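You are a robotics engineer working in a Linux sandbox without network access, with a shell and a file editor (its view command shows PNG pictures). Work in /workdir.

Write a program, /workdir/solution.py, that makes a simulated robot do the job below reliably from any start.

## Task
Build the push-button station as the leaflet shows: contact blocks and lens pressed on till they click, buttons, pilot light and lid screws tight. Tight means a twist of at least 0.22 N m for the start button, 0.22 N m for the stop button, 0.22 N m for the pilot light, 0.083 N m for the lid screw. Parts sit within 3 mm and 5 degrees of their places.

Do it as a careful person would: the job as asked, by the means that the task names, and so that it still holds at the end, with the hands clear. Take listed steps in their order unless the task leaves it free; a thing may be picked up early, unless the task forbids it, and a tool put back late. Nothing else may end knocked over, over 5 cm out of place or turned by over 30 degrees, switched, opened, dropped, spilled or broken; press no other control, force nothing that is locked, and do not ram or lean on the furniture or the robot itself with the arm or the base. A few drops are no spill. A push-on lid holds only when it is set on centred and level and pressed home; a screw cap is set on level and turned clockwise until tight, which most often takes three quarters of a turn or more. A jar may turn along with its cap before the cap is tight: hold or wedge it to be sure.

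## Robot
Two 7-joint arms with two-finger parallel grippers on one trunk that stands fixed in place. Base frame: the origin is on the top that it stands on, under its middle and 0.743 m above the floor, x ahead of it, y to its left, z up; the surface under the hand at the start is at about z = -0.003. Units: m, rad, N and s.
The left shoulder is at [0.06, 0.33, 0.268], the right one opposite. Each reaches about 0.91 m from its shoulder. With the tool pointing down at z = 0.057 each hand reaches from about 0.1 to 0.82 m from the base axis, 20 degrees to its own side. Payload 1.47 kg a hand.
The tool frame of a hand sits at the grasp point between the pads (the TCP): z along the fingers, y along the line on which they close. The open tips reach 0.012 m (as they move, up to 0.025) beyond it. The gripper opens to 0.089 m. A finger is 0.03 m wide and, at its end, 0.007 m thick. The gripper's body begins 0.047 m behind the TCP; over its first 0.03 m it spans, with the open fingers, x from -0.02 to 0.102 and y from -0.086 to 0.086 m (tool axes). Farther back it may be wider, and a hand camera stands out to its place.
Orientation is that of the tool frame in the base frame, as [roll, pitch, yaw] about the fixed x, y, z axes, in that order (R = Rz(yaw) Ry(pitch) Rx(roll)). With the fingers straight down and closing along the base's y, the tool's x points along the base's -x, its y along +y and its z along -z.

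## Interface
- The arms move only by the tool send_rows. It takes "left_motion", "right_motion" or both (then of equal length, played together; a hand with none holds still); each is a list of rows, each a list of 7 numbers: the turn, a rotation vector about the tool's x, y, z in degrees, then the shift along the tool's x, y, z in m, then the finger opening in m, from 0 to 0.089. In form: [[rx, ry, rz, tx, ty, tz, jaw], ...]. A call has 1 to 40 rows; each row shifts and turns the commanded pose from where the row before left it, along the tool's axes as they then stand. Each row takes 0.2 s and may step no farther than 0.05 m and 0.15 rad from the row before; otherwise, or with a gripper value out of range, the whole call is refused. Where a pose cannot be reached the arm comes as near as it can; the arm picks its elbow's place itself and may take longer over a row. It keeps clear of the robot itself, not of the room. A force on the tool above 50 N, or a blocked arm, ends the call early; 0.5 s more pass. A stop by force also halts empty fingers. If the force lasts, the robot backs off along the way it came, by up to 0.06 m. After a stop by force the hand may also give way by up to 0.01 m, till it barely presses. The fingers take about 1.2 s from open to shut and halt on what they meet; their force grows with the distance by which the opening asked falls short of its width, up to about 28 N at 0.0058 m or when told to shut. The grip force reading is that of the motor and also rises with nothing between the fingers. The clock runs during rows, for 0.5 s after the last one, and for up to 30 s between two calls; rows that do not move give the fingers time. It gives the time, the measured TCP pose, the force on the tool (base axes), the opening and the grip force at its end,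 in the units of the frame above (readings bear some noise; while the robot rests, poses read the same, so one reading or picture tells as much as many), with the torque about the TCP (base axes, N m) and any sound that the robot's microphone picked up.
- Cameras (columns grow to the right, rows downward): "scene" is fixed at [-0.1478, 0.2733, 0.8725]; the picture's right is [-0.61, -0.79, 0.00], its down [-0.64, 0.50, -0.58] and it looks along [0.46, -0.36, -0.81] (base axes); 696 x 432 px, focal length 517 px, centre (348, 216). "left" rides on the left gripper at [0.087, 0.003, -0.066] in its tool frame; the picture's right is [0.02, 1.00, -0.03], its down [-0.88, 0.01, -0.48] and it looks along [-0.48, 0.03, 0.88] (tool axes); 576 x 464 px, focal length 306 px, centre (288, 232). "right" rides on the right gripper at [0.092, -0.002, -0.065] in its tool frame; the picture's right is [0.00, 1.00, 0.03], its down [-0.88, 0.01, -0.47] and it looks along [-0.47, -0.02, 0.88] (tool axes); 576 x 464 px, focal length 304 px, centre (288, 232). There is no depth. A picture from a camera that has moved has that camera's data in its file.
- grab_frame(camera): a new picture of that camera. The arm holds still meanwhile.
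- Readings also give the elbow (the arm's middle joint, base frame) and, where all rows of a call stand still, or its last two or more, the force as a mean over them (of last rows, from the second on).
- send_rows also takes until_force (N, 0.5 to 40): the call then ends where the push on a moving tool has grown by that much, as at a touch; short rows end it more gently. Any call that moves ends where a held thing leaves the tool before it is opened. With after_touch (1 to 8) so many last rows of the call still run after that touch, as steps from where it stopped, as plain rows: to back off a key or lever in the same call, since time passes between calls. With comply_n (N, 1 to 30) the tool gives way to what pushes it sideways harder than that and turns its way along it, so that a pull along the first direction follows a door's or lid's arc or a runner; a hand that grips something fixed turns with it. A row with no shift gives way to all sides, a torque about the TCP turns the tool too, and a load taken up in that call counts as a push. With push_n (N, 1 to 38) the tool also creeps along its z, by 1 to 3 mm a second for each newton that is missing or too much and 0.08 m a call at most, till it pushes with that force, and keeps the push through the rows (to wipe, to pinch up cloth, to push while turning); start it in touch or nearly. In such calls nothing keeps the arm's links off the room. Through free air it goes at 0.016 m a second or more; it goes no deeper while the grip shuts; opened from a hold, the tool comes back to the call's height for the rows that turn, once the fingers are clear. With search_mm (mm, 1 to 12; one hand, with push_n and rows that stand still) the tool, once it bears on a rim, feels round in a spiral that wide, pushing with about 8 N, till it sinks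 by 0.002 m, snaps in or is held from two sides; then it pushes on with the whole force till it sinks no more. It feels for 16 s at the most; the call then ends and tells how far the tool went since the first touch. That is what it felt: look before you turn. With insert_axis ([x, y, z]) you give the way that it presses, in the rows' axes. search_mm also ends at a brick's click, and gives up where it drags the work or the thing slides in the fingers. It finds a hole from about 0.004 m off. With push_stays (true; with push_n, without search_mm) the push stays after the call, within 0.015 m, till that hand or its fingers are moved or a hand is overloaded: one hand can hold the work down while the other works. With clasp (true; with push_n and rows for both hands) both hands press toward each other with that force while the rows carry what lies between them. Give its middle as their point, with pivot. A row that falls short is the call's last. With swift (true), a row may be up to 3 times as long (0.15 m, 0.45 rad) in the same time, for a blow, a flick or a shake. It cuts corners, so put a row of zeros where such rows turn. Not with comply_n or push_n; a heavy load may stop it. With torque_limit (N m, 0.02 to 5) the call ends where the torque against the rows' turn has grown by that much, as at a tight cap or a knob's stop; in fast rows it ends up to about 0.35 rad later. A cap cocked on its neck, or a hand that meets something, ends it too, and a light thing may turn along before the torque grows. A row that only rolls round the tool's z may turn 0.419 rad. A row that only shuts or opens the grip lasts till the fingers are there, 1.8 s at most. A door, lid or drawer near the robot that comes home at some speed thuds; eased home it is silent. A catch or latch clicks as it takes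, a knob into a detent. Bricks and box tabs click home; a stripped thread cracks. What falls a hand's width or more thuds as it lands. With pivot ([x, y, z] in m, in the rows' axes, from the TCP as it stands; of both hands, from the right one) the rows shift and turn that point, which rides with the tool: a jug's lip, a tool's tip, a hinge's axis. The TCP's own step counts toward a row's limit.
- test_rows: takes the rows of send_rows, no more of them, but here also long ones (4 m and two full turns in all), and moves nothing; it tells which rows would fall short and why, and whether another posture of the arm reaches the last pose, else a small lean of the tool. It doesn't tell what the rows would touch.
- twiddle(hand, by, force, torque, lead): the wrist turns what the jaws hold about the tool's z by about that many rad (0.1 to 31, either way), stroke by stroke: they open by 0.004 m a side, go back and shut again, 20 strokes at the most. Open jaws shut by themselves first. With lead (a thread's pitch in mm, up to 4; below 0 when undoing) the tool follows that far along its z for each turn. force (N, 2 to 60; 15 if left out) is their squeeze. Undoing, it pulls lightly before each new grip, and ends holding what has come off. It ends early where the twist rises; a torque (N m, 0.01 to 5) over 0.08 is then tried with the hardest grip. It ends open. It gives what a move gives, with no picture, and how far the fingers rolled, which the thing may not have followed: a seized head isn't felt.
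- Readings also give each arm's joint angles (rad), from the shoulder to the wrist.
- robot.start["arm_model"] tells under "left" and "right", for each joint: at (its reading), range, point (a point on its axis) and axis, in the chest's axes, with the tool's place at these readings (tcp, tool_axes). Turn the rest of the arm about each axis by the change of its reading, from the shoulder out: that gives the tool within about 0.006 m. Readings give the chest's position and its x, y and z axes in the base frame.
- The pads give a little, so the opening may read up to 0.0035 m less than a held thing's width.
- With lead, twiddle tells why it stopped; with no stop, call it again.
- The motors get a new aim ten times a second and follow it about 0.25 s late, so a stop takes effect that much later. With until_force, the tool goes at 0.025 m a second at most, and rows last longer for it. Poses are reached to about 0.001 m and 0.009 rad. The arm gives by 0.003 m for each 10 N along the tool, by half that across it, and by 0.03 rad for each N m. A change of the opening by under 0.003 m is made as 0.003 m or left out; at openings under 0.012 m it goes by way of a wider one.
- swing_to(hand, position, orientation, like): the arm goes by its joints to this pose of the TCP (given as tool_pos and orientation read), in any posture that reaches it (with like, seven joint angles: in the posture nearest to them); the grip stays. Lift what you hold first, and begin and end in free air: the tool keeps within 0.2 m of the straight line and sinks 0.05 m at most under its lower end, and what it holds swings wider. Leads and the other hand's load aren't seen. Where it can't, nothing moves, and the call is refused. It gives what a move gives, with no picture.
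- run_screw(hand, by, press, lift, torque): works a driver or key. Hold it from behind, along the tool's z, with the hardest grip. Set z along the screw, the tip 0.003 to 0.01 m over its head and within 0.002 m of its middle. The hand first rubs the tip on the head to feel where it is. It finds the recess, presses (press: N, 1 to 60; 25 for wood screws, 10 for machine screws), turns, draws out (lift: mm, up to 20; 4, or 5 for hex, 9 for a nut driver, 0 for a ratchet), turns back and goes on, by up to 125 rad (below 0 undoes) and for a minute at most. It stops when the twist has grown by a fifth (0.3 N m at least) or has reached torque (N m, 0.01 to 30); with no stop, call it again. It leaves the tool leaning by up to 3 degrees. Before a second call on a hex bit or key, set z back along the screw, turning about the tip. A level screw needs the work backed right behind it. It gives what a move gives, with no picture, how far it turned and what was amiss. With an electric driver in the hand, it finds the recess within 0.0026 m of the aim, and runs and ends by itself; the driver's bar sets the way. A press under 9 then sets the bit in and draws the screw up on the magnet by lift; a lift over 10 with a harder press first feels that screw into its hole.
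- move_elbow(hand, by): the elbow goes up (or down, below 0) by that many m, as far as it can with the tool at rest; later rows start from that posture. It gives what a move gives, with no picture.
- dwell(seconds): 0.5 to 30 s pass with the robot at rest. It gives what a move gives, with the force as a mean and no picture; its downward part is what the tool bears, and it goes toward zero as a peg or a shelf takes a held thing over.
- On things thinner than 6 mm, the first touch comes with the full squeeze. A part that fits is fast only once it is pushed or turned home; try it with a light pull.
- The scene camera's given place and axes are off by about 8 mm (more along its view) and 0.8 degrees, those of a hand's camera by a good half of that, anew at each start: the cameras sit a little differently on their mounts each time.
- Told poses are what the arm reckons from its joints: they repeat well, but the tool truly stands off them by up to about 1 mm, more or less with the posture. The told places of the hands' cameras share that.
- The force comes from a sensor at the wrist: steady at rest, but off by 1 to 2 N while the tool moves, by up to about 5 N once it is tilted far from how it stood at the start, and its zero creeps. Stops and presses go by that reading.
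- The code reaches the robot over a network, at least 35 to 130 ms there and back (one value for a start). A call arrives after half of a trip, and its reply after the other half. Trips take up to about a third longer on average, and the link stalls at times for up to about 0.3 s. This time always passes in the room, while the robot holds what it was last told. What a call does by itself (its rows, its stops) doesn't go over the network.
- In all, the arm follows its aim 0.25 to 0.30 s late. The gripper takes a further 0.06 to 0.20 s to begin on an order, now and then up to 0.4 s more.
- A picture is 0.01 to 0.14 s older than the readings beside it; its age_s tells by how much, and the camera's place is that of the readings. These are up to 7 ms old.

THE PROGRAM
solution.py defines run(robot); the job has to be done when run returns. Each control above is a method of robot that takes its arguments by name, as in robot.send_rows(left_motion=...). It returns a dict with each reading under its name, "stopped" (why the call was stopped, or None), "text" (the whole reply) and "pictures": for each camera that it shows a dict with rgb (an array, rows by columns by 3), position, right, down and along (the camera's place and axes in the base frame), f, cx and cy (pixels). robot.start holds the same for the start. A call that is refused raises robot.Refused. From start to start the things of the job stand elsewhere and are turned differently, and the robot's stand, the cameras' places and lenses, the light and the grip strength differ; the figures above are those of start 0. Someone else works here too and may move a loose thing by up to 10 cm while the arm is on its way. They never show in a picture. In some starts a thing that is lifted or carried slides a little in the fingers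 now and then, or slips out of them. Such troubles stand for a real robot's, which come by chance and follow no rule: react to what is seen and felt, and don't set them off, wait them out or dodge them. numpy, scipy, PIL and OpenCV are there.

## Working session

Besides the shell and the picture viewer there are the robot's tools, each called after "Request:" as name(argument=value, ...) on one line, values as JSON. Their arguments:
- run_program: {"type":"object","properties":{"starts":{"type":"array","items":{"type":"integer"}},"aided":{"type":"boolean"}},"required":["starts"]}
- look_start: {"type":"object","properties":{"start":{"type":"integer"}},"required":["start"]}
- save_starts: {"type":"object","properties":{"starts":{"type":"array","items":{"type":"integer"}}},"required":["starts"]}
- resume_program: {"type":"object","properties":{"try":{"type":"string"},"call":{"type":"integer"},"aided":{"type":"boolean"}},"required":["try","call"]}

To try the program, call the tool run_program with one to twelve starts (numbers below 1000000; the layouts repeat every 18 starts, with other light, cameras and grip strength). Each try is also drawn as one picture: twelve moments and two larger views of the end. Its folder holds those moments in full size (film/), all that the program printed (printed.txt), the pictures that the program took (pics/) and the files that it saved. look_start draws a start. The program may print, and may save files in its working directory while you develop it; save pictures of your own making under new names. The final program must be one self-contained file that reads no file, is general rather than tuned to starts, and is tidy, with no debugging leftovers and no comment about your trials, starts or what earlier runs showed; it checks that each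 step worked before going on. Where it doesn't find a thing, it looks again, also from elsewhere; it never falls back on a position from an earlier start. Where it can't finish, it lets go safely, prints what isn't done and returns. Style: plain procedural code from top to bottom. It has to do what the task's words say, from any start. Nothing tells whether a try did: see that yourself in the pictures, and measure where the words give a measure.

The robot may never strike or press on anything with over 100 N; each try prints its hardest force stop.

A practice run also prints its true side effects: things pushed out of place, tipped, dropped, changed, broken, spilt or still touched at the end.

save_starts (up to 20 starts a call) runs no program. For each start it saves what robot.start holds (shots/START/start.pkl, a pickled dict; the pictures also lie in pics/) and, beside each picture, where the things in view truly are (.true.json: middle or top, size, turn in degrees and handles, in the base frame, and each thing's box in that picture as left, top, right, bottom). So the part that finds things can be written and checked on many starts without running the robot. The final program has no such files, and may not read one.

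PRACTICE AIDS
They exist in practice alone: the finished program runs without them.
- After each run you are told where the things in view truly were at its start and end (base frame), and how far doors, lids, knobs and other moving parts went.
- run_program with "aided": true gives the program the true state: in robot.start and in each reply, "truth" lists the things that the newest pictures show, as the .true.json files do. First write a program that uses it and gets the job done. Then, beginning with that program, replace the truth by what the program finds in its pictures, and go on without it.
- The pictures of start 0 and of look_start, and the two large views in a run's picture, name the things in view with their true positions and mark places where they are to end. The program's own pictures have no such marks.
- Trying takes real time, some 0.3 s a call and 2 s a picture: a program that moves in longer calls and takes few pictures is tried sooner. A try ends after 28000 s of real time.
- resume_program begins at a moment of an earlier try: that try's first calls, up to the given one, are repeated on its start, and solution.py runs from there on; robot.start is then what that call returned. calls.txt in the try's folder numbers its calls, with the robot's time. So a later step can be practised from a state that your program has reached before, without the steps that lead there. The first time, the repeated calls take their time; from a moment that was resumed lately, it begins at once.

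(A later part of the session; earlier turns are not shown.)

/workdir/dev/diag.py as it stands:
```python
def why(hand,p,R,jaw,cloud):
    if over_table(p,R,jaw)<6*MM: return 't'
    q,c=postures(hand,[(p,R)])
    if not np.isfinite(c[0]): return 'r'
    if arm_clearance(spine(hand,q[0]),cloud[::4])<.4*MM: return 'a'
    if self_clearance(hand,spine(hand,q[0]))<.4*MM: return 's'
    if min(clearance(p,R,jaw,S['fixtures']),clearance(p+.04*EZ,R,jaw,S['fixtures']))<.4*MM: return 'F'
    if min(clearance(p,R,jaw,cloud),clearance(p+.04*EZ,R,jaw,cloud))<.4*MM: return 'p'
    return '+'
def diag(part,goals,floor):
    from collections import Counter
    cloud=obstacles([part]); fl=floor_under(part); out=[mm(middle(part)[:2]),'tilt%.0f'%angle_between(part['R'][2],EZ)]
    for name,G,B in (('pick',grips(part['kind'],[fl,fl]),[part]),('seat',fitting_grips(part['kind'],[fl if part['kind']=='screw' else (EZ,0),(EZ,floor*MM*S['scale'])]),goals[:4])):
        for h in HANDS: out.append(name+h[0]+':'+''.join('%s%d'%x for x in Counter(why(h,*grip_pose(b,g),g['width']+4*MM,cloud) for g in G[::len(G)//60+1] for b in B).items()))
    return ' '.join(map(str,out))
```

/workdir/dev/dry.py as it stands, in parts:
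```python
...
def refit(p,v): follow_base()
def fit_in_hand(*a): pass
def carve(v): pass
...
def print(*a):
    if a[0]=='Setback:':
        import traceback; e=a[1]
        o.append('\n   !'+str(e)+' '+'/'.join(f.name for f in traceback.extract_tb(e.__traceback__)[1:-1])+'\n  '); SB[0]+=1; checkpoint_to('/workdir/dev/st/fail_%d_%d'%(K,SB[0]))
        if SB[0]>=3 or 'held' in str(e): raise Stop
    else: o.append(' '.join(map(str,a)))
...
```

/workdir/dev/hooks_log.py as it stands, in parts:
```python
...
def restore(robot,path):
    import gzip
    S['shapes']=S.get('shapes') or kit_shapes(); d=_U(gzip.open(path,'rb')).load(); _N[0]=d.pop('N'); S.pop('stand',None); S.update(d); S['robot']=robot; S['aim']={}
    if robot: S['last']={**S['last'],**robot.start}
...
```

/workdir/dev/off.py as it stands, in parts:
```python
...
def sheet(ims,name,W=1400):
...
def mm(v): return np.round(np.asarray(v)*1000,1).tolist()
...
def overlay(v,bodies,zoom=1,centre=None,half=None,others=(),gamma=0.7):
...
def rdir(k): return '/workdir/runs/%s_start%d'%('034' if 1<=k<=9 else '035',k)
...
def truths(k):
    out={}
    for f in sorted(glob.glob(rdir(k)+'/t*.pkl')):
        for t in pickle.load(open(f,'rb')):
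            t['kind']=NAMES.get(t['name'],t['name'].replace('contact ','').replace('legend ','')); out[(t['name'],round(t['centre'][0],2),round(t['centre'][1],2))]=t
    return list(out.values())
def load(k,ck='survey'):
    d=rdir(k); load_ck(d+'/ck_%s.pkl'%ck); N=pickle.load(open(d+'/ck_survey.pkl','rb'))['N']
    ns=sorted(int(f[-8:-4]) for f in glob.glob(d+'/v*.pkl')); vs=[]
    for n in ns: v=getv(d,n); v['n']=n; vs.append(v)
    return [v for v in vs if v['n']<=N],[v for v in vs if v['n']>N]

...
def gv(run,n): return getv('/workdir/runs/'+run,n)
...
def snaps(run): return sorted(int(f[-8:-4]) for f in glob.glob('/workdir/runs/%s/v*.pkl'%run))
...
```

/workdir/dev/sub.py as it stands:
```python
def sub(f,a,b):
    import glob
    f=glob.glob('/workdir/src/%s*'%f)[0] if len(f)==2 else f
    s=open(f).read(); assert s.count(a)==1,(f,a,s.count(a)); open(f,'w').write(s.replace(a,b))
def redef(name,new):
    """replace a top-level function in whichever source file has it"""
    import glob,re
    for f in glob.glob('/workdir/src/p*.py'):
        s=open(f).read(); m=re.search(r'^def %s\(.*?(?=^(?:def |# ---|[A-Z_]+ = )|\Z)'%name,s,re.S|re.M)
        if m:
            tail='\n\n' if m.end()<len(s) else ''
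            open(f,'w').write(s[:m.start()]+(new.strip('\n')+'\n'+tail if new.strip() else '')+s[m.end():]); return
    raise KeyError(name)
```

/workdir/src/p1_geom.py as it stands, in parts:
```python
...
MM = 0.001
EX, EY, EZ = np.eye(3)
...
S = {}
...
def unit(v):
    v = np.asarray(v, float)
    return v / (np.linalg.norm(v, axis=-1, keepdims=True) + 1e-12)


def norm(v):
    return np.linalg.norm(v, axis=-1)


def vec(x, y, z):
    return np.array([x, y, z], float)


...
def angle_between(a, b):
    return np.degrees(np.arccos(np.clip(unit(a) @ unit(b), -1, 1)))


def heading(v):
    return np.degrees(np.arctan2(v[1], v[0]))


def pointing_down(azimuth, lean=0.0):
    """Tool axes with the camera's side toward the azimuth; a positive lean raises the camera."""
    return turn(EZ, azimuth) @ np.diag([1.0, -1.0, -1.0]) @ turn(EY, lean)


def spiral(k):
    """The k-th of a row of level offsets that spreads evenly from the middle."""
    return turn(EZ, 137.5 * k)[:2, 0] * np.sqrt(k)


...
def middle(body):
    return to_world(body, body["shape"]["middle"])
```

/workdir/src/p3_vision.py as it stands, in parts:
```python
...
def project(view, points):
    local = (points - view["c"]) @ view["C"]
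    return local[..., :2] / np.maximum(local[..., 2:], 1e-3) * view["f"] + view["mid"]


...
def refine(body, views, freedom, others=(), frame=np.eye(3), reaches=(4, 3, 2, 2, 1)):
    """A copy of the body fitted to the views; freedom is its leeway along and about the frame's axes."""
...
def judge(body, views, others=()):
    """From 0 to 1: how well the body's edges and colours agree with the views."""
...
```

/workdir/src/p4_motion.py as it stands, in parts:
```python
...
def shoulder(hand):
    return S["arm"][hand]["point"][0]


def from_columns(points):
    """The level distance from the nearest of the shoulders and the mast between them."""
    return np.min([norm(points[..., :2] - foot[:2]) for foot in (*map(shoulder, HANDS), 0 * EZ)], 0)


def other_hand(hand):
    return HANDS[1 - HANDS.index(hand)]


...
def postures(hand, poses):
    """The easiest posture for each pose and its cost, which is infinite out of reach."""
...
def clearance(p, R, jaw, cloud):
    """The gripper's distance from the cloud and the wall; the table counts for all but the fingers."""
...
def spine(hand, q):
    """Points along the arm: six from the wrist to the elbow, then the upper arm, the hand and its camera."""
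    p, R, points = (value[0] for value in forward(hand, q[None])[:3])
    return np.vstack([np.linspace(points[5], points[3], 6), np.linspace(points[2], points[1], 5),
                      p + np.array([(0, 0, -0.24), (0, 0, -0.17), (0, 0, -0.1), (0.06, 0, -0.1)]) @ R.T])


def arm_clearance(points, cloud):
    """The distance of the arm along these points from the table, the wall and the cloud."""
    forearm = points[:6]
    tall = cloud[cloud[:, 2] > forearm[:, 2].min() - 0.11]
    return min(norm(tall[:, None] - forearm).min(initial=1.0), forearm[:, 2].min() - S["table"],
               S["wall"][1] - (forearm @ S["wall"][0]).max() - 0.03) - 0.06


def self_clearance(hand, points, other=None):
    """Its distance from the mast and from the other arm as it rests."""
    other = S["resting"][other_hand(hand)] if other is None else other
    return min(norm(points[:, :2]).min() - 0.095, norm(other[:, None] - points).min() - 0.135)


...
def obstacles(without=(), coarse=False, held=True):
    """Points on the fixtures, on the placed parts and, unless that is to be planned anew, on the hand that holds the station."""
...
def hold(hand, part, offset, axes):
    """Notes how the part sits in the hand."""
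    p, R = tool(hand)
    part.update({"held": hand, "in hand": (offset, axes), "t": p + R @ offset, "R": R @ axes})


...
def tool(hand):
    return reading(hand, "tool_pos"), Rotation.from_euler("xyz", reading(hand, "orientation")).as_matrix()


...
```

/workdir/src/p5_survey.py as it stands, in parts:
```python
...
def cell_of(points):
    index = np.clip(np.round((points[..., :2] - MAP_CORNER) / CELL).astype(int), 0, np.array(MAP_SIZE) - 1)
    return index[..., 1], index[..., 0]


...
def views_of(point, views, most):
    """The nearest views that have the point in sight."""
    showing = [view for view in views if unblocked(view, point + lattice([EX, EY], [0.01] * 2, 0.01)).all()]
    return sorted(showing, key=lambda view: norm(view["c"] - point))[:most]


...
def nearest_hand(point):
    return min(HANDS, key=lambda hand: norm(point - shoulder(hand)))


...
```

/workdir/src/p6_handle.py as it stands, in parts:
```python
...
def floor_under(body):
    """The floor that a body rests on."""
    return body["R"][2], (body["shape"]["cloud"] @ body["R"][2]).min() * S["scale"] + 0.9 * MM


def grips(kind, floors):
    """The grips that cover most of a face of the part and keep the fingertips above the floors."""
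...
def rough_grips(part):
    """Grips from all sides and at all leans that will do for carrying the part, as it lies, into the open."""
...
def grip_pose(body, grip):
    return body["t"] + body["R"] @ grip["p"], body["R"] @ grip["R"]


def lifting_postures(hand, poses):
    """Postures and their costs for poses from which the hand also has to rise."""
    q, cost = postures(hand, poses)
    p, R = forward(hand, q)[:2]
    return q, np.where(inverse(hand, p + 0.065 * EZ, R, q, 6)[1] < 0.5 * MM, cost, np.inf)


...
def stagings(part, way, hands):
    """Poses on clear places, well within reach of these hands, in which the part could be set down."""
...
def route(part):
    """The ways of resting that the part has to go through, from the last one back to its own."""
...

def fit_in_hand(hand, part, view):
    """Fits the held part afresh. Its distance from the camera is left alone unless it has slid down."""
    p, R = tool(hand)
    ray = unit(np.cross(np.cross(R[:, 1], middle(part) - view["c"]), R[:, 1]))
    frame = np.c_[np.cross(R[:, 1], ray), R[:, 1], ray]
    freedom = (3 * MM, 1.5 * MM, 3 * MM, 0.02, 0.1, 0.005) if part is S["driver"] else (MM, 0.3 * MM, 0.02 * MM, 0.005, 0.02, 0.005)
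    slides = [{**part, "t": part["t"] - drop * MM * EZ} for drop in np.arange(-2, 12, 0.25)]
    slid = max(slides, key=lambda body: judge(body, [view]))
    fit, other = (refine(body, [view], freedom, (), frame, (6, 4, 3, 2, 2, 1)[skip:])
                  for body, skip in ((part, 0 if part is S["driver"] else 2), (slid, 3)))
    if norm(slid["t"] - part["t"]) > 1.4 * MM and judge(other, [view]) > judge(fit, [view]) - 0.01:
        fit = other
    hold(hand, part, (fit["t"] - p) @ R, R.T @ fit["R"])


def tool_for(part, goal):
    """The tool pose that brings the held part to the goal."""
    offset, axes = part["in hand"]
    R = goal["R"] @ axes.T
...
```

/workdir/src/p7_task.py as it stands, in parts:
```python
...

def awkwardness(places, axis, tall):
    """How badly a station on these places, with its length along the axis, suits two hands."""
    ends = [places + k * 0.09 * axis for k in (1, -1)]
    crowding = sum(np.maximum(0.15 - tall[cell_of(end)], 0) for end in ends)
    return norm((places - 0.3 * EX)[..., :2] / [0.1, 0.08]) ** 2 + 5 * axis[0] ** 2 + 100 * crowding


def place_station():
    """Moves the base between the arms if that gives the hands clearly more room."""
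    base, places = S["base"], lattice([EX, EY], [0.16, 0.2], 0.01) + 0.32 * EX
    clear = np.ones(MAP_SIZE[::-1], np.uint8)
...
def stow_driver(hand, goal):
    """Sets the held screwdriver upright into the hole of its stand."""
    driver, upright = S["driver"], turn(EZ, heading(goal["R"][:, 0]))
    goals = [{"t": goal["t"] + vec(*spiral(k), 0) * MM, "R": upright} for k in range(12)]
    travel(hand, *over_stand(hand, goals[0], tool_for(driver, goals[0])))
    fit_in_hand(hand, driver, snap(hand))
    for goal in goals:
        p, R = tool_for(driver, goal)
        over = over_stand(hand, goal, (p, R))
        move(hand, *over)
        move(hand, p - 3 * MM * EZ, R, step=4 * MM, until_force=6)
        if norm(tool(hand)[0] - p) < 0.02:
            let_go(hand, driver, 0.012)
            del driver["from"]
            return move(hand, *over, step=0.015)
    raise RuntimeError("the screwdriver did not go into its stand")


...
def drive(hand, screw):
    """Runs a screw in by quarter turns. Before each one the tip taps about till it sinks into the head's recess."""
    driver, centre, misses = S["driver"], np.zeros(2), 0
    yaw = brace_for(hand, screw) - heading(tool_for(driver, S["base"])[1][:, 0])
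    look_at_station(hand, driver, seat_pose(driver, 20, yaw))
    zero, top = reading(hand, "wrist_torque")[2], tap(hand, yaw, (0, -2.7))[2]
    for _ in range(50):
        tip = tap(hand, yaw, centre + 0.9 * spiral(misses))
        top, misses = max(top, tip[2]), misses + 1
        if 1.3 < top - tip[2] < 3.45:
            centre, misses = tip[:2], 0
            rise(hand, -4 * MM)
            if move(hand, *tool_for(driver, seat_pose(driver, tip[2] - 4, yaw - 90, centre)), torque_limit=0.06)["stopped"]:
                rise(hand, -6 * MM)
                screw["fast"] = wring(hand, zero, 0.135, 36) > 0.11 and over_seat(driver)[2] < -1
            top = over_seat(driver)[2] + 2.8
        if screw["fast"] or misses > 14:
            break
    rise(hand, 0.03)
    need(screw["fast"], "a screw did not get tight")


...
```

```bash
cd /workdir && export OMP_NUM_THREADS=1 OPENBLAS_NUM_THREADS=1 && cp -r src old/src_c10a && python - <<'E'
exec(open('dev/sub.py').read())
redef('awkwardness','''
def awkwardness(places, axis, tall):
    """How badly a station on these places, with its length along the axis, suits two hands.
    The one that has no screwdriver will hold it from its end, and that wrist needs room from its own shoulder."""
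    crowding = sum(np.maximum(0.15 - tall[cell_of(places + end * axis)], 0) for end in (0.09, -0.09))
    for handle, end in itertools.product(S["handles"][:1], (0.3, -0.3)):
        wrist = places + end * axis - shoulder(other_hand(nearest_hand(handle)))
        crowding = crowding + 0.8 * np.maximum(0.23 - norm(wrist[..., :2]), 0)
    return norm((places - 0.3 * EX)[..., :2] / [0.1, 0.08]) ** 2 + 5 * axis[0] ** 2 + 100 * crowding
''')
redef('fit_in_hand','''
def fit_in_hand(hand, part, view):
    """Fits the held part afresh. But for the screwdriver, its distance from the camera is left alone unless it has slid."""
    p, R = tool(hand)
    ray = unit(np.cross(np.cross(R[:, 1], middle(part) - view["c"]), R[:, 1]))
    frame = np.c_[np.cross(R[:, 1], ray), R[:, 1], ray]
    slides = [{**part, "t": part["t"] - drop * MM * EZ} for drop in np.arange(-12, 12, 0.25)]
    if part is S["driver"]:
        fits = [refine(body, [view], (3 * MM, 1.5 * MM, 3 * MM, 0.02, 0.1, 0.005), (), frame, (6, 4, 3, 2, 2, 1)) for body in slides[::8]]
        fit = max(fits, key=lambda fit: judge(fit, [view]) - 4 * norm(fit["t"] - part["t"]))
    else:
        slid = max(slides[40:], key=lambda body: judge(body, [view]))
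        fit, other = (refine(body, [view], (MM, 0.3 * MM, 0.02 * MM, 0.005, 0.02, 0.005), (), frame, reaches)
                      for body, reaches in ((part, (3, 2, 2, 1)), (slid, (2, 2, 1))))
        if norm(slid["t"] - part["t"]) > 1.4 * MM and judge(other, [view]) > judge(fit, [view]) - 0.01:
            fit = other
    hold(hand, part, (fit["t"] - p) @ R, R.T @ fit["R"])
''')
sub('p7','''vec(*spiral(k), 0) * MM, "R": upright} for k in range(12)]''','''vec(*spiral(k), 0) * 1.3 * MM, "R": upright} for k in range(30)]''')
sub('p7','''        top, misses = max(top, tip[2]), misses + 1
''','''        top, misses = max(top, tip[2]), (misses + 1) * (tip[2] < top + 0.7)
''')
sub('p7','for _ in range(50):','for _ in range(70):')
sub('p7','misses > 14','misses > 18')
E
cat dry.sh; cat dev/dry.py | head -150
```

```text
#!/bin/bash
cd /workdir; export OMP_NUM_THREADS=1 OPENBLAS_NUM_THREADS=1
python dev/dry.py "$1" $3 > dev/a.out 2>&1 & python dev/dry.py "$2" $3 > dev/b.out 2>&1; wait; cat dev/a.out dev/b.out | grep -v '^ *$'| uniq | sed -E 's/ (block|grommet|plate|button)/_\1/g; s/green_block/Gb/g; s/red_block/Rb/g; s/white_block/Wb/g; s/blue_block/Bb/g; s/\.0,/,/g;s/\.0\]/]/g'| cut -c1-520
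exec(open('/workdir/dev/off.py').read())
exec(open('/workdir/dev/diag.py').read())
o=[]
def frames():
    f=sys._getframe(1); out=[]
    while f: out.append(f); f=f.f_back
    return out
def ctx(): 
    fs=frames(); k=[f.f_locals['part']['kind'] for f in fs if f.f_code.co_name in('install','tighten_button','pick','set_down')]
    return '/'.join(f.f_code.co_name for f in fs if f.f_code.co_filename[:2] in('p5','p6','p7') and f.f_code.co_name not in('attempt','see_to','build','run','<listcomp>','<genexpr>','take'))+':'+''.join(k[:1])
class Fake:
    class Refused(Exception): pass
    def __init__(s):
        s.q={h:reading(h,'joint angles') for h in HANDS}; s.pose={h:tool(h) for h in HANDS}; s.w={h:OPEN for h in HANDS}; s.n=0
        for h in HANDS: s.q[h]=inverse(h,s.pose[h][0][None],s.pose[h][1][None],s.q[h][None],5)[0][0]
    def reply(s,stopped=None):
        r={'stopped':stopped,'heard':'snap'}; s.n+=1
        for h in HANDS: r.update({h+'_tool_pos':s.pose[h][0],h+'_orientation':Rotation.from_matrix(s.pose[h][1]).as_euler('xyz'),h+'_force':[0,0,0],h+'_wrist_torque':[0,0,0],h+'_width':s.w[h],h+'_joint angles':s.q[h]})
        d=norm(spine('left',s.q['left'])[:13,None]-spine('right',s.q['right'])[:13]).min()
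        if d<0.15: warn('near%.0f'%(d*1000))
        return r
    def send_rows(s,left_motion=None,right_motion=None,**k):
        h='left' if left_motion else 'right'; p,R=s.pose[h]; rows=left_motion or right_motion; last=(p,R); worst=0
        for i,row in enumerate(rows):
            p=p+R@row[3:6]; R=R@spin(np.radians(row[:3]))
            if i==len(rows)-1 or norm(p-last[0])>0.06 or norm(rotvec(R.T@last[1]))>0.5:
                q,m=inverse(h,p[None],R[None],s.q[h][None],5); s.q[h]=q[0]; last=(p,R); worst=max(worst,m[0])
        if worst>2*MM: warn('miss%.0f'%(worst*1000))
        s.pose[h]=p,R
        if row[6]>0: s.w[h]=row[6]
        elif sys._getframe(4).f_code.co_name=='set_jaw':
            for f in frames():
                if f.f_code.co_name=='take_hold': s.w[h]=0.057*S['scale']; break
                if f.f_code.co_name=='grasp': s.w[h]=f.f_locals['grip']['width']-MM; break
                if 'width' in f.f_locals: s.w[h]=f.f_locals['width']-MM; break
        return s.reply('tq' if 'torque_limit' in k else None)
    def swing_to(s,hand,position,like,orientation):
        s.q[hand]=np.array(like); s.pose[hand]=np.array(position),Rotation.from_euler('xyz',orientation).as_matrix(); return s.reply()
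    def run_screw(s,hand,**k):
        s.pose[hand]=s.pose[hand][0]-0.008*EZ,s.pose[hand][1]; return s.reply('grown')
def warn(w):
    c=ctx()
    if not any(x.endswith(c) and x[:4]==w[:4] for x in o[-3:]): o.append(w+'@'+c)
def snap(h): return {}
def refit(p,v): follow_base()
def fit_in_hand(*a): pass
def carve(v): pass
def wring(h,z,t,*a): return t
def confirm_seat(hand,part):
    part.update(seat_pose(part),seated=True)
    if part['kind']=='lid':
        n=sum(v is not None for v in [view_from(hand,middle(part),0.2,(0,14,-10,28),range(f,f+90,20)) for f in (0,120,240)])
        if n<2: o.append('lidviews%d'%n)
        S['base'].update(kind='box',shape=S['shapes']['box'])
def spot_driver(places):
    t=pickle.load(open('/workdir/dev/st/drivers.pkl','rb'))[K]; foot=vec(*t['t'][:2],S['table'])
    n=sum(v is not None for v in [view_from(nearest_hand(foot),foot+0.15*EZ,0.22,(-28,-14,0),range(f,f+90,20)) for f in (0,120,240)])
    if n<2: o.append('driverviews%d'%n)
    S['stand']=t; S['driver'].update(S['stand']); map_fixtures(); return True
def survey(): pass
_take=take
def take(part,plan):
    N[0]+=1
    if plan[0]>9 or part['kind'] in('base','screw'): o.append('%s:%.1f%s'%(part['kind'],plan[0],(plan[1] or '-')[0]))
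    if not np.isfinite(plan[0]) and 'seat' in part:
        kind=family(part['kind']); floor,sym=FITS[kind][3:]; o.append(diag(part,[seat_pose(part,8*(kind=='screw'),y) for y in range(0,360,max(sym,90))],floor))
    if part is S['base'] and plan[3]: o.append('->(%.0f,%.0f,%.0f)'%(*plan[3]['t'][:2]*1000,heading(plan[3]['R'][:,0])))
    return _take(part,plan)
_cl=clearing
def clearing(p):
    t=time.time(); r=_cl(p); o.append('[clear %s %.1f %.0fs]'%(p['kind'],r[0],time.time()-t)); return r
_sw=swing
def swing(h,q,pose=None,splits=3):
    if splits==3:
        f=sys._getframe(2).f_locals
        if f.get('room',1)<0.01 or f.get('height',0)>0.3 and f['p'][2]<0.25 and f['start'][0][2]<0.25: H[0]+=1
    return _sw(h,q,pose,splits)
_fly=fly
def fly(hand,p,R):
    if _fly(hand,p,R): return True
    cloud,start,q0=obstacles(coarse=True),tool(hand),reading(hand,'joint angles'); q1=postures(hand,[(p,R)])[0][0]; w=[]
    for height in (0.09,0.15,0.25,0.39):
        a,b=raised(hand,start,q0,S['table']+height),raised(hand,(p,R),q1,S['table']+height); qa,qb=follow(hand,q0,start,a),follow(hand,q1,(p,R),b)
        if qb is None: w.append('qb'); continue
        x='qa,'*(qa is None); qa=q0 if qa is None else qa
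        path=np.linspace(qa,qb,20); P,A=forward(hand,path)[:2]; sp=[spine(hand,q) for q in path]
        pc=[path_clearance(hand,[u],[v],cloud) for u,v in zip(P,A)]; ac=[arm_clearance(u,cloud) for u in sp]; sc=[self_clearance(hand,u)+.015 for u in sp]
        for n,c in (('p',pc),('a',ac),('s',sc),('z',P[:,2]-S['table']-.04)):
            if min(c)<0.005: x+='%s%.0f@%d,'%(n,min(c)*1000,np.argmin(c))
        w.append(x+'up,'*(not is_clear(hand,start,a,cloud))+'down'*(not is_clear(hand,b,(p,R),cloud)))
    o.append('\n   FLY %s %s lean%.0f -> %s lean%.0f %s %s\n  '%(hand,mm(start[0]),angle_between(start[1][:,2],-EZ),mm(p),angle_between(R[:,2],-EZ),' | '.join(w),ctx()))
    S['flyargs']=(hand,p,R); checkpoint_to('/workdir/dev/st/fly_%d'%K)
    if sys._getframe(1).f_code.co_name=='park':
        S['robot'].q[hand]=q1; S['robot'].pose[hand]=(p,R); S['last']=S['robot'].reply(); return True
    return False
_br=brace
def brace(*a):
    old=S['brace']; r=_br(*a)
    o.append('keep' if old is S['brace'] else 'B%s%.0f'%(S['brace']['hand'][0],angle_between(S['brace']['R'][:,2],-EZ))); return r
_tap=tap
def tap(h,y,a): _tap(h,y,a); return vec(0,0,3 if a[1]==-2.7 else 0.5)
_see=see_to
def see_to(action,parts,*a):
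    if action is tighten_button and len(sys.argv)<3 and len(parts)>1: checkpoint_to('/workdir/dev/st/btn_%d'%K)
    _see(action,parts,*a)
_p=print
class Stop(Exception): pass
def print(*a):
    if a[0]=='Setback:':
        import traceback; e=a[1]
        o.append('\n   !'+str(e)+' '+'/'.join(f.name for f in traceback.extract_tb(e.__traceback__)[1:-1])+'\n  '); SB[0]+=1; checkpoint_to('/workdir/dev/st/fail_%d_%d'%(K,SB[0]))
        if SB[0]>=3 or 'held' in str(e): raise Stop
    else: o.append(' '.join(map(str,a)))
def checkpoint_to(path):
    d=os.getcwd(); os.chdir(os.path.dirname(path)); checkpoint(os.path.basename(path)); os.chdir(d)
def prepare(k):
    global K,N,SB,H
    K=k; layout(k); S.update(unloaded={h:np.zeros(3) for h in HANDS},brace=None,heard='',avoid=[],shaken=False); S.setdefault('handles',[]); S['robot']=Fake(); N=[0]; SB=[0]; H=[0]; b=S['base']
    o[:]=['(%.0f,%.0f,%.0f)'%(*b['t'][:2]*1000,heading(b['R'][:,0]))]; S['last']=S['robot'].reply(); park(other_hand(S['working'])); del o[1:]
if __name__=='__main__' and len(sys.argv)>1:
  for k in eval(sys.argv[1]):
    prepare(k); t=time.time()
    if len(sys.argv)>2:
        restore(None,'/workdir/dev/st/ck_btn_%d.gz'%k); S['robot']=Fake(); S['steps']=[s for s in S['steps'] if s[0]['seat'][2]>40 and 'plate' not in s[0]['kind']]; b=S['base']; o.append('(%.0f,%.0f,%.0f)'%(*b['t'][:2]*1000,heading(b['R'][:,0])))
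    S['in a row']=0
    try: build(); park(S['working'])
    except (Stop,RuntimeError) as e: o.append('STOP')
    _p(k,'%.0fs'%(time.time()-t),'takes',N[0],'calls',S['robot'].n,'high',H[0],*o,flush=True)
```

```bash
cd /workdir && python - <<'E'
exec(open('dev/sub.py').read())
sub('/workdir/dev/dry.py',"S.setdefault('handles',[]);","S['handles']=[pickle.load(open('/workdir/dev/st/drivers.pkl','rb'))[k]['t']];")
E
./dry.sh "range(0,18,2)" "range(1,18,2)" > v/dry.txt 2>&1; cat v/dry.txt
```

```text
Still running in the background as job /tmp/bash_jobs.1000/c9393c086e06 (pid 8282).
```

```bash
cd /workdir && cat v/dry.txt
```

```text
0 79s takes 29 calls 620 high 3 (338,-104,-98) base:0.8l ->(290,-40,-90) Wb:10.3l Br35 Bl25 keep screw:3.1l screw:4.1r Bl45 keep keep
2 122s takes 28 calls 457 high 0 (236,-36,175) base:1.4l ->(230,-30,80) [clear Gb 1.6 11s] [clear Rb 4.9 9s] [clear Bb 2.9 13s] white_grommet:10.3l [clear red_plate inf 1s] red_plate:inf- [100.9, -448.4] tilt0 pickl:r16 pickr:r16 seatl:+2 seatr:+2 
   !there is no grip for the red_plate install/fetch/take/take
   [clear red_plate inf 1s] red_plate:inf- [100.9, -448.4] tilt0 pickl:r16 pickr:r16 seatl:+2 seatr:+2 
   !there is no grip for the red_plate install/fetch/take/take
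   [clear red_plate inf 1s] red_plate:inf- [100.9, -448.4] tilt0 pickl:r16 pickr:r16 seatl:+2 seatr:+2 
   !there is no grip for the red_plate install/fetch/take/take
   STOP
4 102s takes 30 calls 538 high 0 (285,-188,9) base:3.3l ->(220,-100,-100) Gb:9.8l Rb:9.9l near146@pick/fetch/install:Bb base:1.3l ->(240,-10,-100) Br25 Bl35 keep screw:3.8r [clear screw inf 1s] screw:inf- [142.1, 385.5] tilt80 pickl:r11t2a1 pickr:a4r5s2t2F1 seatl:p5+13a1r1t4 seatr:p5+14a1t4 
   !there is no grip for the screw install/fetch/take/take
   [clear screw inf 1s] screw:inf- [142.1, 385.5] tilt80 pickl:r11t2a1 pickr:a4r5s2t2F1 seatl:p5+13a1r1t4 seatr:p5+14a1t4 
   !there is no grip for the screw install/fetch/take/take
   [clear screw inf 1s] screw:inf- [142.1, 385.5] tilt80 pickl:r11t2a1 pickr:a4r5s2t2F1 seatl:p5+13a1r1t4 seatr:p5+14a1t4 
   !there is no grip for the screw install/fetch/take/take
   STOP
6 50s takes 21 calls 295 high 0 (406,-63,141) base:0.6l ->(300,0,90) 
   FLY right [154.3, -443.4, 100.6] lean28 -> [189.3, -389.7, 100.6] lean28 p-4@9, | p-4@4, | p0@16,down | down view_from/close_ups/clearing/fetch/install:red_plate
   [clear red_plate inf 2s] red_plate:inf- [159.3, -408.4] tilt0 pickl:r10a2 pickr:r12 seatl:+2 seatr:+2 
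   !there is no grip for the red_plate install/fetch/take/take
   FLY right [154.3, -443.4, 101.1] lean28 -> [189.3, -389.7, 101.1] lean28 p-4@9, | p-4@4, | p0@16,down | down view_from/close_ups/clearing/fetch/install:red_plate
   [clear red_plate inf 2s] red_plate:inf- [159.3, -408.4] tilt0 pickl:r10a2 pickr:r12 seatl:+2 seatr:+2 
   !there is no grip for the red_plate install/fetch/take/take
   [clear white_plate inf 1s] white_plate:inf- [64.9, -234.1] tilt0 pickl:a8s4 pickr:r12 seatl:+2 seatr:+2 
   !there is no grip for the white_plate install/fetch/take/take
   STOP
8 160s takes 35 calls 731 high 0 (313,-190,-76) base:4.4l ->(250,130,-100) Gb:9.5l [clear Gb 1.3 13s] [clear Wb 3.0 11s] base:0.6r ->(300,0,-90) Br25 Bl25 keep screw:6.8r screw:3.1l screw:4.3r Bl53 keep Bl25
10 125s takes 34 calls 721 high 0 (390,-99,-58) base:0.8l ->(340,-30,-90) Gb:9.3l Rb:9.8l Bb:9.5r white_grommet:9.6l Br25 Bl25 keep screw:3.7l screw:4.6r Bl45 keep Bl25
12 126s takes 35 calls 759 high 3 (375,-304,150) base:1.2l ->(250,0,80) Rb:10.3l Bb:9.1l [clear green_plate 6.7 3s] red_plate:10.8l Bl35 Br25 Bl35 [clear screw 4.3 4s] screw:4.3l screw:2.8l screw:7.6r screw:4.7l Bl53 keep keep
14 189s takes 35 calls 704 high 4 (282,-101,-81) Rb:10.3l 
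   FLY left [283.5, -87.4, 107.8] lean0 -> [24.7, 218.3, 89.4] lean34 p-4@7,a-7@12,s-74@12, | p-4@9,s-65@15, | p-4@14,s-34@18, | s-35@17,down pick/fetch/install:Rb
   !the left arm did not get through install/fetch/take/take/pick/travel
   Rb:10.7l 
   FLY left [283.5, -87.4, 157.8] lean0 -> [24.7, 218.3, 89.4] lean34 p-4@7,s-73@12, | p-4@9,s-65@15, | p-4@14,s-34@18, | s-35@17,down pick/fetch/install:Rb
   !the left arm did not get through install/fetch/take/take/pick/travel
   [clear Rb 5.3 10s] base:0.9l ->(280,-40,-90) [clear white_plate 6.6 3s] Br25 Bl25 keep screw:3.7l screw:6.8l screw:2.8r Bl53 keep keep
16 103s takes 32 calls 673 high 4 (334,38,-85) Gb:10.3l Rb:10.2l white_plate:10.5r [clear stop_button 1.8 13s] 
   FLY right [428.7, -288.9, 78.1] lean12 -> [166.2, -42.5, 68.2] lean12 p2@0, | up, | up, | up, set_down/fetch/install:stop_button
   !the right arm did not get through install/fetch/set_down/travel
   FLY right [428.7, -288.9, 128.1] lean12 -> [428.7, -288.9, 68.1] lean12 p0@16, | down | down | down set_down/put_back/back_off:stop_button
   !the right arm did not get through back_off/put_back/set_down/travel
   Br25 Bl25 keep screw:6.3l screw:3.5l screw:6.0l screw:3.4l Bl53 keep keep
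1 144s takes 33 calls 732 high 5 (314,86,-81) base:1.1l ->(310,30,-90) [clear Gb 3.2 11s] [clear white_grommet 4.3 12s] Br25 Bl25 keep screw:7.2r screw:6.0r screw:3.6l screw:4.6r Bl45 Bl53 near148@tap/drive/tighten_screws: near146@rise/drive/tighten_screws: Bl25
3 99s takes 31 calls 665 high 5 (371,-86,35) base:0.7l ->(300,-20,-90) [clear Gb 4.6 8s] [clear Bb 3.0 9s] white_plate:10.1r Br25 Bl25 keep screw:4.3l screw:5.7r screw:2.7r Bl53 keep keep
5 113s takes 32 calls 688 high 2 (289,-167,-102) base:1.2l ->(300,-50,-100) Rb:9.6r [clear Bb 1.6 11s] red_plate:10.9r Br25 Bl25 keep screw:2.9r screw:4.8r Bl45 keep Bl25
7 101s takes 30 calls 667 high 2 (274,199,168) base:2.3r ->(240,70,-100) Gb:9.2l [clear stop_button 2.6 11s] miss21@take_hold/brace/tighten_button:start_button Br45 Bl53 keep screw:3.9r screw:2.4r Bl53 keep keep
9 92s takes 32 calls 668 high 1 (157,-123,-86) base:4.8r ->(240,-120,-90) base:1.1l ->(260,20,-100) near144@pick/fetch/install:white_grommet near144@descend/pick/fetch/install:white_grommet near144@grasp/pick/fetch/install:white_grommet near145@rise/pick/fetch/install:white_grommet white_plate:10.1r Br25 Bl25 keep screw:4.7l screw:2.3l [clear screw 6.3 2s] screw:6.3r screw:4.6r screw:2.1r Bl53 keep keep
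11 99s takes 33 calls 655 high 0 (443,-396,122) base:9.1r ->(180,-100,-100) Gb:9.3r Rb:9.8r Wb:9.4l Bb:10.5r base:2.8l ->(220,-80,-100) Bl53 keep keep screw:6.4r screw:7.2r screw:2.5r Bl53 keep keep
13 118s takes 31 calls 654 high 1 (185,-55,-114) base:1.3l ->(260,20,-100) Wb:11.0l Bb:9.5l [clear lens 2.9 27s] miss3@take_hold/brace/tighten_button:start_button Br25 Bl25 keep screw:3.7l screw:4.8l screw:2.5r Bl53 keep keep
15 127s takes 34 calls 695 high 1 (173,149,87) base:5.2l ->(240,130,80) [clear Bb 1.1 16s] Bb:9.1r Bl45 Br45 keep screw:5.3r screw:5.2l screw:2.6r Bl53 keep keep
17 134s takes 33 calls 701 high 0 (410,94,-23) base:2.0l ->(320,80,-100) [clear white_grommet 3.4 10s] green_plate:9.0l [clear stop_button 0.9 17s] Br25 Bl25 keep screw:3.8l [clear screw 3.8 6s] screw:3.8l screw:3.5l Bl53 keep keep
```

```bash
cd /workdir && export OMP_NUM_THREADS=1 OPENBLAS_NUM_THREADS=1 && cat dev/diag.py; ls old; diff <(sed -n '/^def lifting_postures/,/^def carries/p' old/src_c9a/p6_handle.py) <(sed -n '/^def lifting_postures/,/^def carries/p' src/p6_handle.py); cat > dev/t62.py <<'E'
exec(open('dev/off.py').read())
ims=[]
for k,n,kind in ((2,1,'red plate'),(6,1,'red plate'),(6,3,'white plate'),(4,1,'screw')):
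    restore(None,f'dev/st/ck_fail_{k}_{n}.gz'); part=[p for p in S['parts'] if p['kind']==kind and not p.get('seated')][0]; hand=nearest_hand(part['t'])
    print(k,kind,mm(middle(part)),mm(from_columns(middle(part))),heading(part['R'][:,0]))
    cloud=obstacles([part])
    for name,G in (('grips',grips(kind,[floor_under(part)])),('rough',rough_grips(part))):
        if not G: print(name,'none'); continue
        poses=[grip_pose(part,g) for g in G]; q,c=postures(hand,poses); c2=lifting_postures(hand,poses)[1]
        rows=[]
        for g,(p,R),qq,a,b in zip(G,poses,q,c,c2):
            if np.isfinite(a):
                jaw=g['width']+4*MM; pts=spine(hand,qq)
                r=[clearance(p,R,jaw,cloud),clearance(p+.04*EZ,R,jaw,cloud),arm_clearance(pts,cloud[::4]),self_clearance(hand,pts)]
                rows.append((min(r),mm(r),round(a,1),round(b,1),'lean',round(angle_between(R[:,2],-EZ)),'w',mm(g['width']),qq.round(2).tolist()))
        print(name,len(G),'reach',len(rows),'lift',np.isfinite(c2).sum())
        for r in sorted(rows,key=lambda r:-r[0])[:3]: print('   ',*r[1:])
    print('stagings',len(stagings(part,route(part)[-1],[hand])))
print(S['arm']['left']['range'])
E
python dev/t62.py
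```

```text
def why(hand,p,R,jaw,cloud):
    if over_table(p,R,jaw)<6*MM: return 't'
    q,c=postures(hand,[(p,R)])
    if not np.isfinite(c[0]): return 'r'
    if arm_clearance(spine(hand,q[0]),cloud[::4])<.4*MM: return 'a'
    if self_clearance(hand,spine(hand,q[0]))<.4*MM: return 's'
    if min(clearance(p,R,jaw,S['fixtures']),clearance(p+.04*EZ,R,jaw,S['fixtures']))<.4*MM: return 'F'
    if min(clearance(p,R,jaw,cloud),clearance(p+.04*EZ,R,jaw,cloud))<.4*MM: return 'p'
    return '+'
def diag(part,goals,floor):
    from collections import Counter
    cloud=obstacles([part]); fl=floor_under(part); out=[mm(middle(part)[:2]),'tilt%.0f'%angle_between(part['R'][2],EZ)]
    for name,G,B in (('pick',grips(part['kind'],[fl,fl]),[part]),('seat',fitting_grips(part['kind'],[fl if part['kind']=='screw' else (EZ,0),(EZ,floor*MM*S['scale'])]),goals[:4])):
        for h in HANDS: out.append(name+h[0]+':'+''.join('%s%d'%x for x in Counter(why(h,*grip_pose(b,g),g['width']+4*MM,cloud) for g in G[::len(G)//60+1] for b in B).items()))
    return ' '.join(map(str,out))
dev
src_c10a
src_c9a
src_ctx5
2 red plate [100.9, -448.4, 1.0] 125.2 -152.60739848999356
grips 16 reach 0 lift 0
rough 90 reach 0 lift 0
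stagings 24
6 red plate [159.3, -408.4, -2.2] 126.5 91.95701245280878
grips 12 reach 0 lift 0
rough 64 reach 0 lift 0
stagings 24
6 white plate [64.9, -234.1, -2.2] 96.0 146.82011792977136
grips 12 reach 0 lift 0
rough 66 reach 0 lift 0
stagings 24
4 screw [142.1, 385.5, -4.8] 99.0 -72.18581766012083
grips 14 reach 1 lift 1
    [-4.0, -4.0, -27.8, 183.0] 4.7 4.7 lean 40 w 8.7 [-2.35, -0.53, 1.24, 3.05, 0.9, 1.25, 2.97]
rough 272 reach 50 lift 49
    [0.0, 4.1, 18.3, 236.9] 3.4 3.4 lean 42 w 8.0 [0.16, -0.17, 0.07, 3.05, -0.39, 0.97, 2.97]
    [0.0, 14.4, 11.1, 240.5] 2.5 2.5 lean 55 w 8.3 [1.87, -1.02, -1.83, 2.77, -1.03, 1.76, -2.58]
    [-3.4, 4.1, 18.5, 239.8] 1.5 1.5 lean 42 w 8.0 [0.21, -0.17, 0.01, 3.05, -0.41, 0.97, -0.16]
stagings 24
[[-3.05433  3.05433]
 [-2.02458  2.05949]
 [-3.05433  3.05433]
 [-0.05236  3.15905]
 [-3.05433  3.05433]
 [-1.65806  3.10669]
 [-3.05433  3.05433]]
```

```bash
cd /workdir && export OMP_NUM_THREADS=1 OPENBLAS_NUM_THREADS=1 && cat > dev/t63.py <<'E'
exec(open('dev/off.py').read())
for k,n,kind in ((2,1,'red plate'),(6,1,'red plate'),(6,3,'white plate')):
    restore(None,f'dev/st/ck_fail_{k}_{n}.gz'); part=[p for p in S['parts'] if p['kind']==kind and not p.get('seated')][0]; hand=nearest_hand(part['t'])
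    print(k,kind,mm(middle(part)),mm(from_columns(middle(part))),heading(part['R'][:,0]),S['scale'],mm(part['t'][2]-S['table']))
    G=grips(kind,[floor_under(part)])
    print([round(angle_between(grip_pose(part,g)[1][:,2],-EZ)) for g in G], sorted({round(angle_between(grip_pose(part,g)[1][:,2],-EZ)) for g in rough_grips(part)}))
    print([round(norm(p-0.25*R[:,2]-shoulder(hand))*1000) for p,R in (grip_pose(part,g) for g in G)])
hand='right'
for lean in (0,12,24,31,40):
    for side in (1,-1):
        rs=np.arange(0.06,0.3,0.005)
        c=postures(hand,[(shoulder(hand)*[1,1,0]+vec(r,0,0.022),pointing_down(90-90*side+10,lean*side*-1)) for r in rs])[1]
        print(lean,side,mm(rs[np.isfinite(c)][:1]))
print(np.round(S['arm']['right']['point'],3))
E
python dev/t63.py; diff old/src_c9a/p6_handle.py src/p6_handle.py | head -60; ls -la dev/st | head -70 | cut -c24-
```

```text
2 red plate [100.9, -448.4, 1.0] 125.2 -152.60739848999356 1.037028555634241 -0.2
[0, 0, 12, 12, 12, 12, 0, 0, 12, 12, 12, 12, 24, 24, 24, 24] [0, 12]
[125, 125, 181, 181, 70, 70, 125, 125, 130, 130, 144, 144, 157, 157, 181, 181]
6 red plate [159.3, -408.4, -2.2] 126.5 91.95701245280878 0.957286509351923 -0.1
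[0, 0, 12, 12, 12, 12, 0, 0, 12, 12, 12, 12] [0]
[127, 127, 91, 91, 174, 174, 127, 127, 169, 169, 100, 100]
6 white plate [64.9, -234.1, -2.2] 96.0 146.82011792977136 0.957286509351923 -0.2
[0, 0, 12, 12, 12, 12, 0, 0, 12, 12, 12, 12] [0]
[96, 96, 55, 55, 149, 149, 96, 96, 83, 83, 134, 134]
0 1 [200.0]
0 -1 [200.0]
12 1 [145.0]
12 -1 [145.0]
24 1 [85.0]
24 -1 [85.0]
31 1 [60.0]
31 -1 [60.0]
40 1 [60.0]
40 -1 [60.0]
[[ 0.06  -0.33   0.268]
 [ 0.06  -0.33   0.268]
 [-0.001 -0.459  0.524]
 [ 0.044 -0.44   0.544]
 [ 0.346 -0.261  0.54 ]
 [ 0.346 -0.261  0.54 ]
 [ 0.408 -0.218  0.443]]
202a203,206
>     other = search("screw", resting_ways("screw")[0], middle(part), views) if part["kind"] == "screw" else fit
>     if other["mark"] > max(fit["mark"] + 0.04, 0.3) and angle_between(other["R"][:, 2], fit["R"][:, 2]) > 15:
>         part.update(other)
>         raise RuntimeError("the screw lies otherwise than it seemed to")
211c215
<     """Fits the held part afresh. Its distance from the camera is left alone unless it has slid down."""
---
>     """Fits the held part afresh. But for the screwdriver, its distance from the camera is left alone unless it has slid."""
215,221c219,228
<     freedom = (3 * MM, 1.5 * MM, 3 * MM, 0.02, 0.1, 0.005) if part is S["driver"] else (MM, 0.3 * MM, 0.02 * MM, 0.005, 0.02, 0.005)
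<     slides = [{**part, "t": part["t"] - drop * MM * EZ} for drop in np.arange(-2, 12, 0.25)]
<     slid = max(slides, key=lambda body: judge(body, [view]))
<     fit, other = (refine(body, [view], freedom, (), frame, (6, 4, 3, 2, 2, 1)[skip:])
<                   for body, skip in ((part, 0 if part is S["driver"] else 2), (slid, 3)))
<     if norm(slid["t"] - part["t"]) > 1.4 * MM and judge(other, [view]) > judge(fit, [view]) - 0.01:
<         fit = other
---
>     slides = [{**part, "t": part["t"] - drop * MM * EZ} for drop in np.arange(-12, 12, 0.25)]
>     if part is S["driver"]:
>         fits = [refine(body, [view], (3 * MM, 1.5 * MM, 3 * MM, 0.02, 0.1, 0.005), (), frame, (6, 4, 3, 2, 2, 1)) for body in slides[::8]]
>         fit = max(fits, key=lambda fit: judge(fit, [view]) - 4 * norm(fit["t"] - part["t"]))
>     else:
>         slid = max(slides[40:], key=lambda body: judge(body, [view]))
>         fit, other = (refine(body, [view], (MM, 0.3 * MM, 0.02 * MM, 0.005, 0.02, 0.005), (), frame, reaches)
>                       for body, reaches in ((part, (3, 2, 2, 1)), (slid, (2, 2, 1))))
>         if norm(slid["t"] - part["t"]) > 1.4 * MM and judge(other, [view]) > judge(fit, [view]) - 0.01:
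>             fit = other

t   4096 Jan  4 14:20 .
t   4096 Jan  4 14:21 ..
t 142683 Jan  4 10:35 ck_0.gz
t 199553 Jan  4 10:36 ck_1.gz
t 183770 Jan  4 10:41 ck_10.gz
t 237490 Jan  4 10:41 ck_11.gz
t 169016 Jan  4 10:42 ck_12.gz
t 178975 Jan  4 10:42 ck_13.gz
t 202873 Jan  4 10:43 ck_14.gz
t 164629 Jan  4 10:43 ck_15.gz
t 171608 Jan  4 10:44 ck_16.gz
t 201375 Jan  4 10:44 ck_17.gz
t 201488 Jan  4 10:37 ck_2.gz
t 174614 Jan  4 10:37 ck_3.gz
t 204401 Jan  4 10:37 ck_4.gz
t 187571 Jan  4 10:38 ck_5.gz
t 237255 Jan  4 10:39 ck_6.gz
t 186177 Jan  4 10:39 ck_7.gz
t 185127 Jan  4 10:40 ck_8.gz
t 152117 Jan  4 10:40 ck_9.gz
t 140879 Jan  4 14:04 ck_btn_0.gz
t 197764 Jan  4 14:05 ck_btn_1.gz
t 181639 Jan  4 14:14 ck_btn_10.gz
t 235668 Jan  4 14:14 ck_btn_11.gz
t 167140 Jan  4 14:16 ck_btn_12.gz
t 177348 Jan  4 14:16 ck_btn_13.gz
t 201505 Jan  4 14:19 ck_btn_14.gz
t 163004 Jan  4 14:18 ck_btn_15.gz
t 170256 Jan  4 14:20 ck_btn_16.gz
t 199355 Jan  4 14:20 ck_btn_17.gz
t 199026 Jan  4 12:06 ck_btn_2.gz
t 173234 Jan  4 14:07 ck_btn_3.gz
t 202826 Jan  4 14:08 ck_btn_4.gz
t 185533 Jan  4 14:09 ck_btn_5.gz
t 235196 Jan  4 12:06 ck_btn_6.gz
t 184025 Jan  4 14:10 ck_btn_7.gz
t 183246 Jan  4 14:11 ck_btn_8.gz
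t 150188 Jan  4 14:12 ck_btn_9.gz
t 140975 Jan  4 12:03 ck_fail_0_1.gz
t 140973 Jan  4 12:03 ck_fail_0_2.gz
t 140974 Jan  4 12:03 ck_fail_0_3.gz
t 181987 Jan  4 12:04 ck_fail_10_1.gz
t 181987 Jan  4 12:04 ck_fail_10_2.gz
t 181987 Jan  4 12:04 ck_fail_10_3.gz
t 235966 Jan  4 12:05 ck_fail_11_1.gz
t 235966 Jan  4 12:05 ck_fail_11_2.gz
t 235966 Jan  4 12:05 ck_fail_11_3.gz
t 167177 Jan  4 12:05 ck_fail_12_1.gz
t 167177 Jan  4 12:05 ck_fail_12_2.gz
t 167177 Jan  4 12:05 ck_fail_12_3.gz
t 177479 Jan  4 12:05 ck_fail_13_1.gz
t 177479 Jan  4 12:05 ck_fail_13_2.gz
t 177479 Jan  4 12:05 ck_fail_13_3.gz
t 201264 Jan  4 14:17 ck_fail_14_1.gz
t 201279 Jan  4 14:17 ck_fail_14_2.gz
t 201559 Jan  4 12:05 ck_fail_14_3.gz
t 163433 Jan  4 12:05 ck_fail_15_1.gz
t 163434 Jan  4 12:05 ck_fail_15_2.gz
t 163433 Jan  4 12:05 ck_fail_15_3.gz
t 170254 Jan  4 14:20 ck_fail_16_1.gz
t 170393 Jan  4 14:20 ck_fail_16_2.gz
t 170001 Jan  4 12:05 ck_fail_16_3.gz
t 199693 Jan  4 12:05 ck_fail_17_1.gz
t 199693 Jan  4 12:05 ck_fail_17_2.gz
t 199692 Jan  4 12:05 ck_fail_17_3.gz
t 197847 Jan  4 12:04 ck_fail_1_1.gz
t 197846 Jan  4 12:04 ck_fail_1_2.gz
t 197847 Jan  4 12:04 ck_fail_1_3.gz
t 199127 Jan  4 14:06 ck_fail_2_1.gz
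```

```bash
cd /workdir && export OMP_NUM_THREADS=1 OPENBLAS_NUM_THREADS=1 && cat > dev/t64.py <<'E'
exec(open('dev/off.py').read())
ims=[]
for k,n,kind in ((4,1,'screw'),(2,1,'red plate'),(6,3,'white plate'),(6,1,'red plate')):
    restore(None,f'dev/st/ck_fail_{k}_{n}.gz'); part=[p for p in S['parts'] if p['kind']==kind and not p.get('seated')][0]
    run=rdir(k).split('/')[-1]; vs=[gv(run,i) for i in snaps(run)]
    for v in views_of(middle(part),vs,2):
        im=overlay(v,[part],3,middle(part),55)
        F=S['fixtures']; F=F[(norm(F-middle(part))<0.05)&(F[:,2]<S['table']+0.006)]
        c=project(v,middle(part)); x0,y0=int(np.clip(c[0]-55,0,576-110)),int(np.clip(c[1]-55,0,464-110))
        for u in (project(v,F)-[x0,y0]+.5)*3-.5: cv2.circle(im,tuple(int(a) for a in u),1,(255,0,255),-1)
        ims.append(im)
sheet(ims,'a',1320)
E
python dev/t64.py
```

```text
(no output)
```

View /workdir/v/a.png

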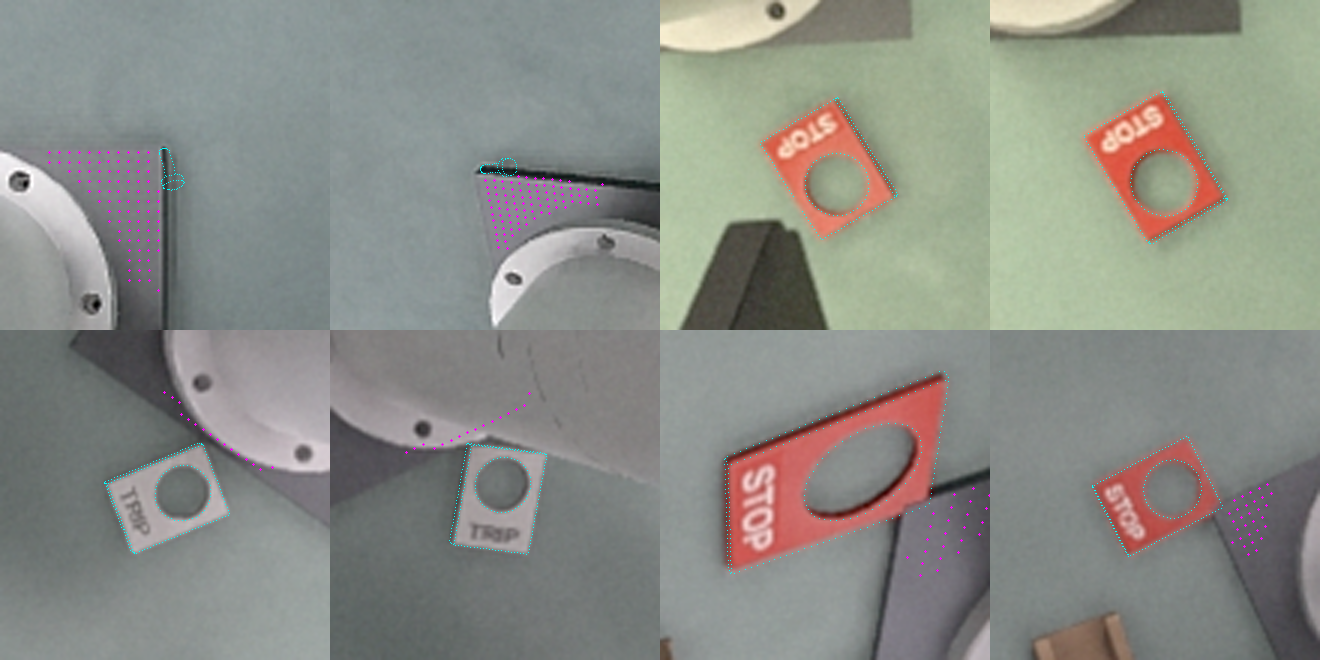

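```bash
cd /workdir && cat dev/t23.py; grep -n -i "screw" runs/040_start4/log.txt | head; python - <<'E'
exec(open('dev/off.py').read())
for k in range(18): print(k,[(mm(t['centre'][:2]),t['tilt']) for t in truths(k) if t['kind']=='screw'])
E
```

```text
exec(open('/workdir/dev/off.py').read()); os.chdir('/workdir/dev/st')
for k in eval(sys.argv[1]):
    vs,cl=load_new(k); T=truths(k)
    for p in S['parts']:
        if not is_large(p['kind']): p['t']=None
    S["wooden"] = cv2.dilate(opened(colour_votes(vs, ["wood"], S["table"] + 0.01) > 0.6, 3), disc(10)) > 0; find_parts(vs); o=[]
    def close_ups(hand,place,*a): return [v for v in cl if norm(project(v,place)-v['mid'])<25] or views_of(place,vs,3)
    for p in reversed(S['parts'][:-1]):
        if p['t'] is None:
            pick_out(p,vs,open_ground()); ok=p['t'] is not None; o.append((p['kind'],)+((round(p['mark'],2),len(close_ups(0,middle(p))),mm(middle(p)),round(angle_between(p['R'][2],EZ))) if ok else ())+([(mm(t['centre']),t['tilt']) for t in T if t['kind']==p['kind']],))
    map_fixtures(); checkpoint(str(k)); print(k,str(o).replace('np.float64',''))
73:   # inspect screw [140.8, -384.3, -4.4] 0.2 [134.8, -391.0, -4.5] [-0.98, -0.0, 0.17] cpu 0.7
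83:   # inspect screw [142.4, 361.4, -4.4] 0.24 [138.0, 386.1, -3.7] [-0.98, -0.0, 0.17] cpu 0.8
101:  screw ([529.0, -250.8, -3.7], -205, 80, np.float64(0.39))
102:  screw None
0 []
1 []
2 [([381.0, -104.0], 79)]
3 []
4 []
5 []
6 []
7 []
8 []
9 []
10 []
11 []
12 [([433.0, -512.0], 80)]
13 []
14 []
15 []
16 []
17 []
```

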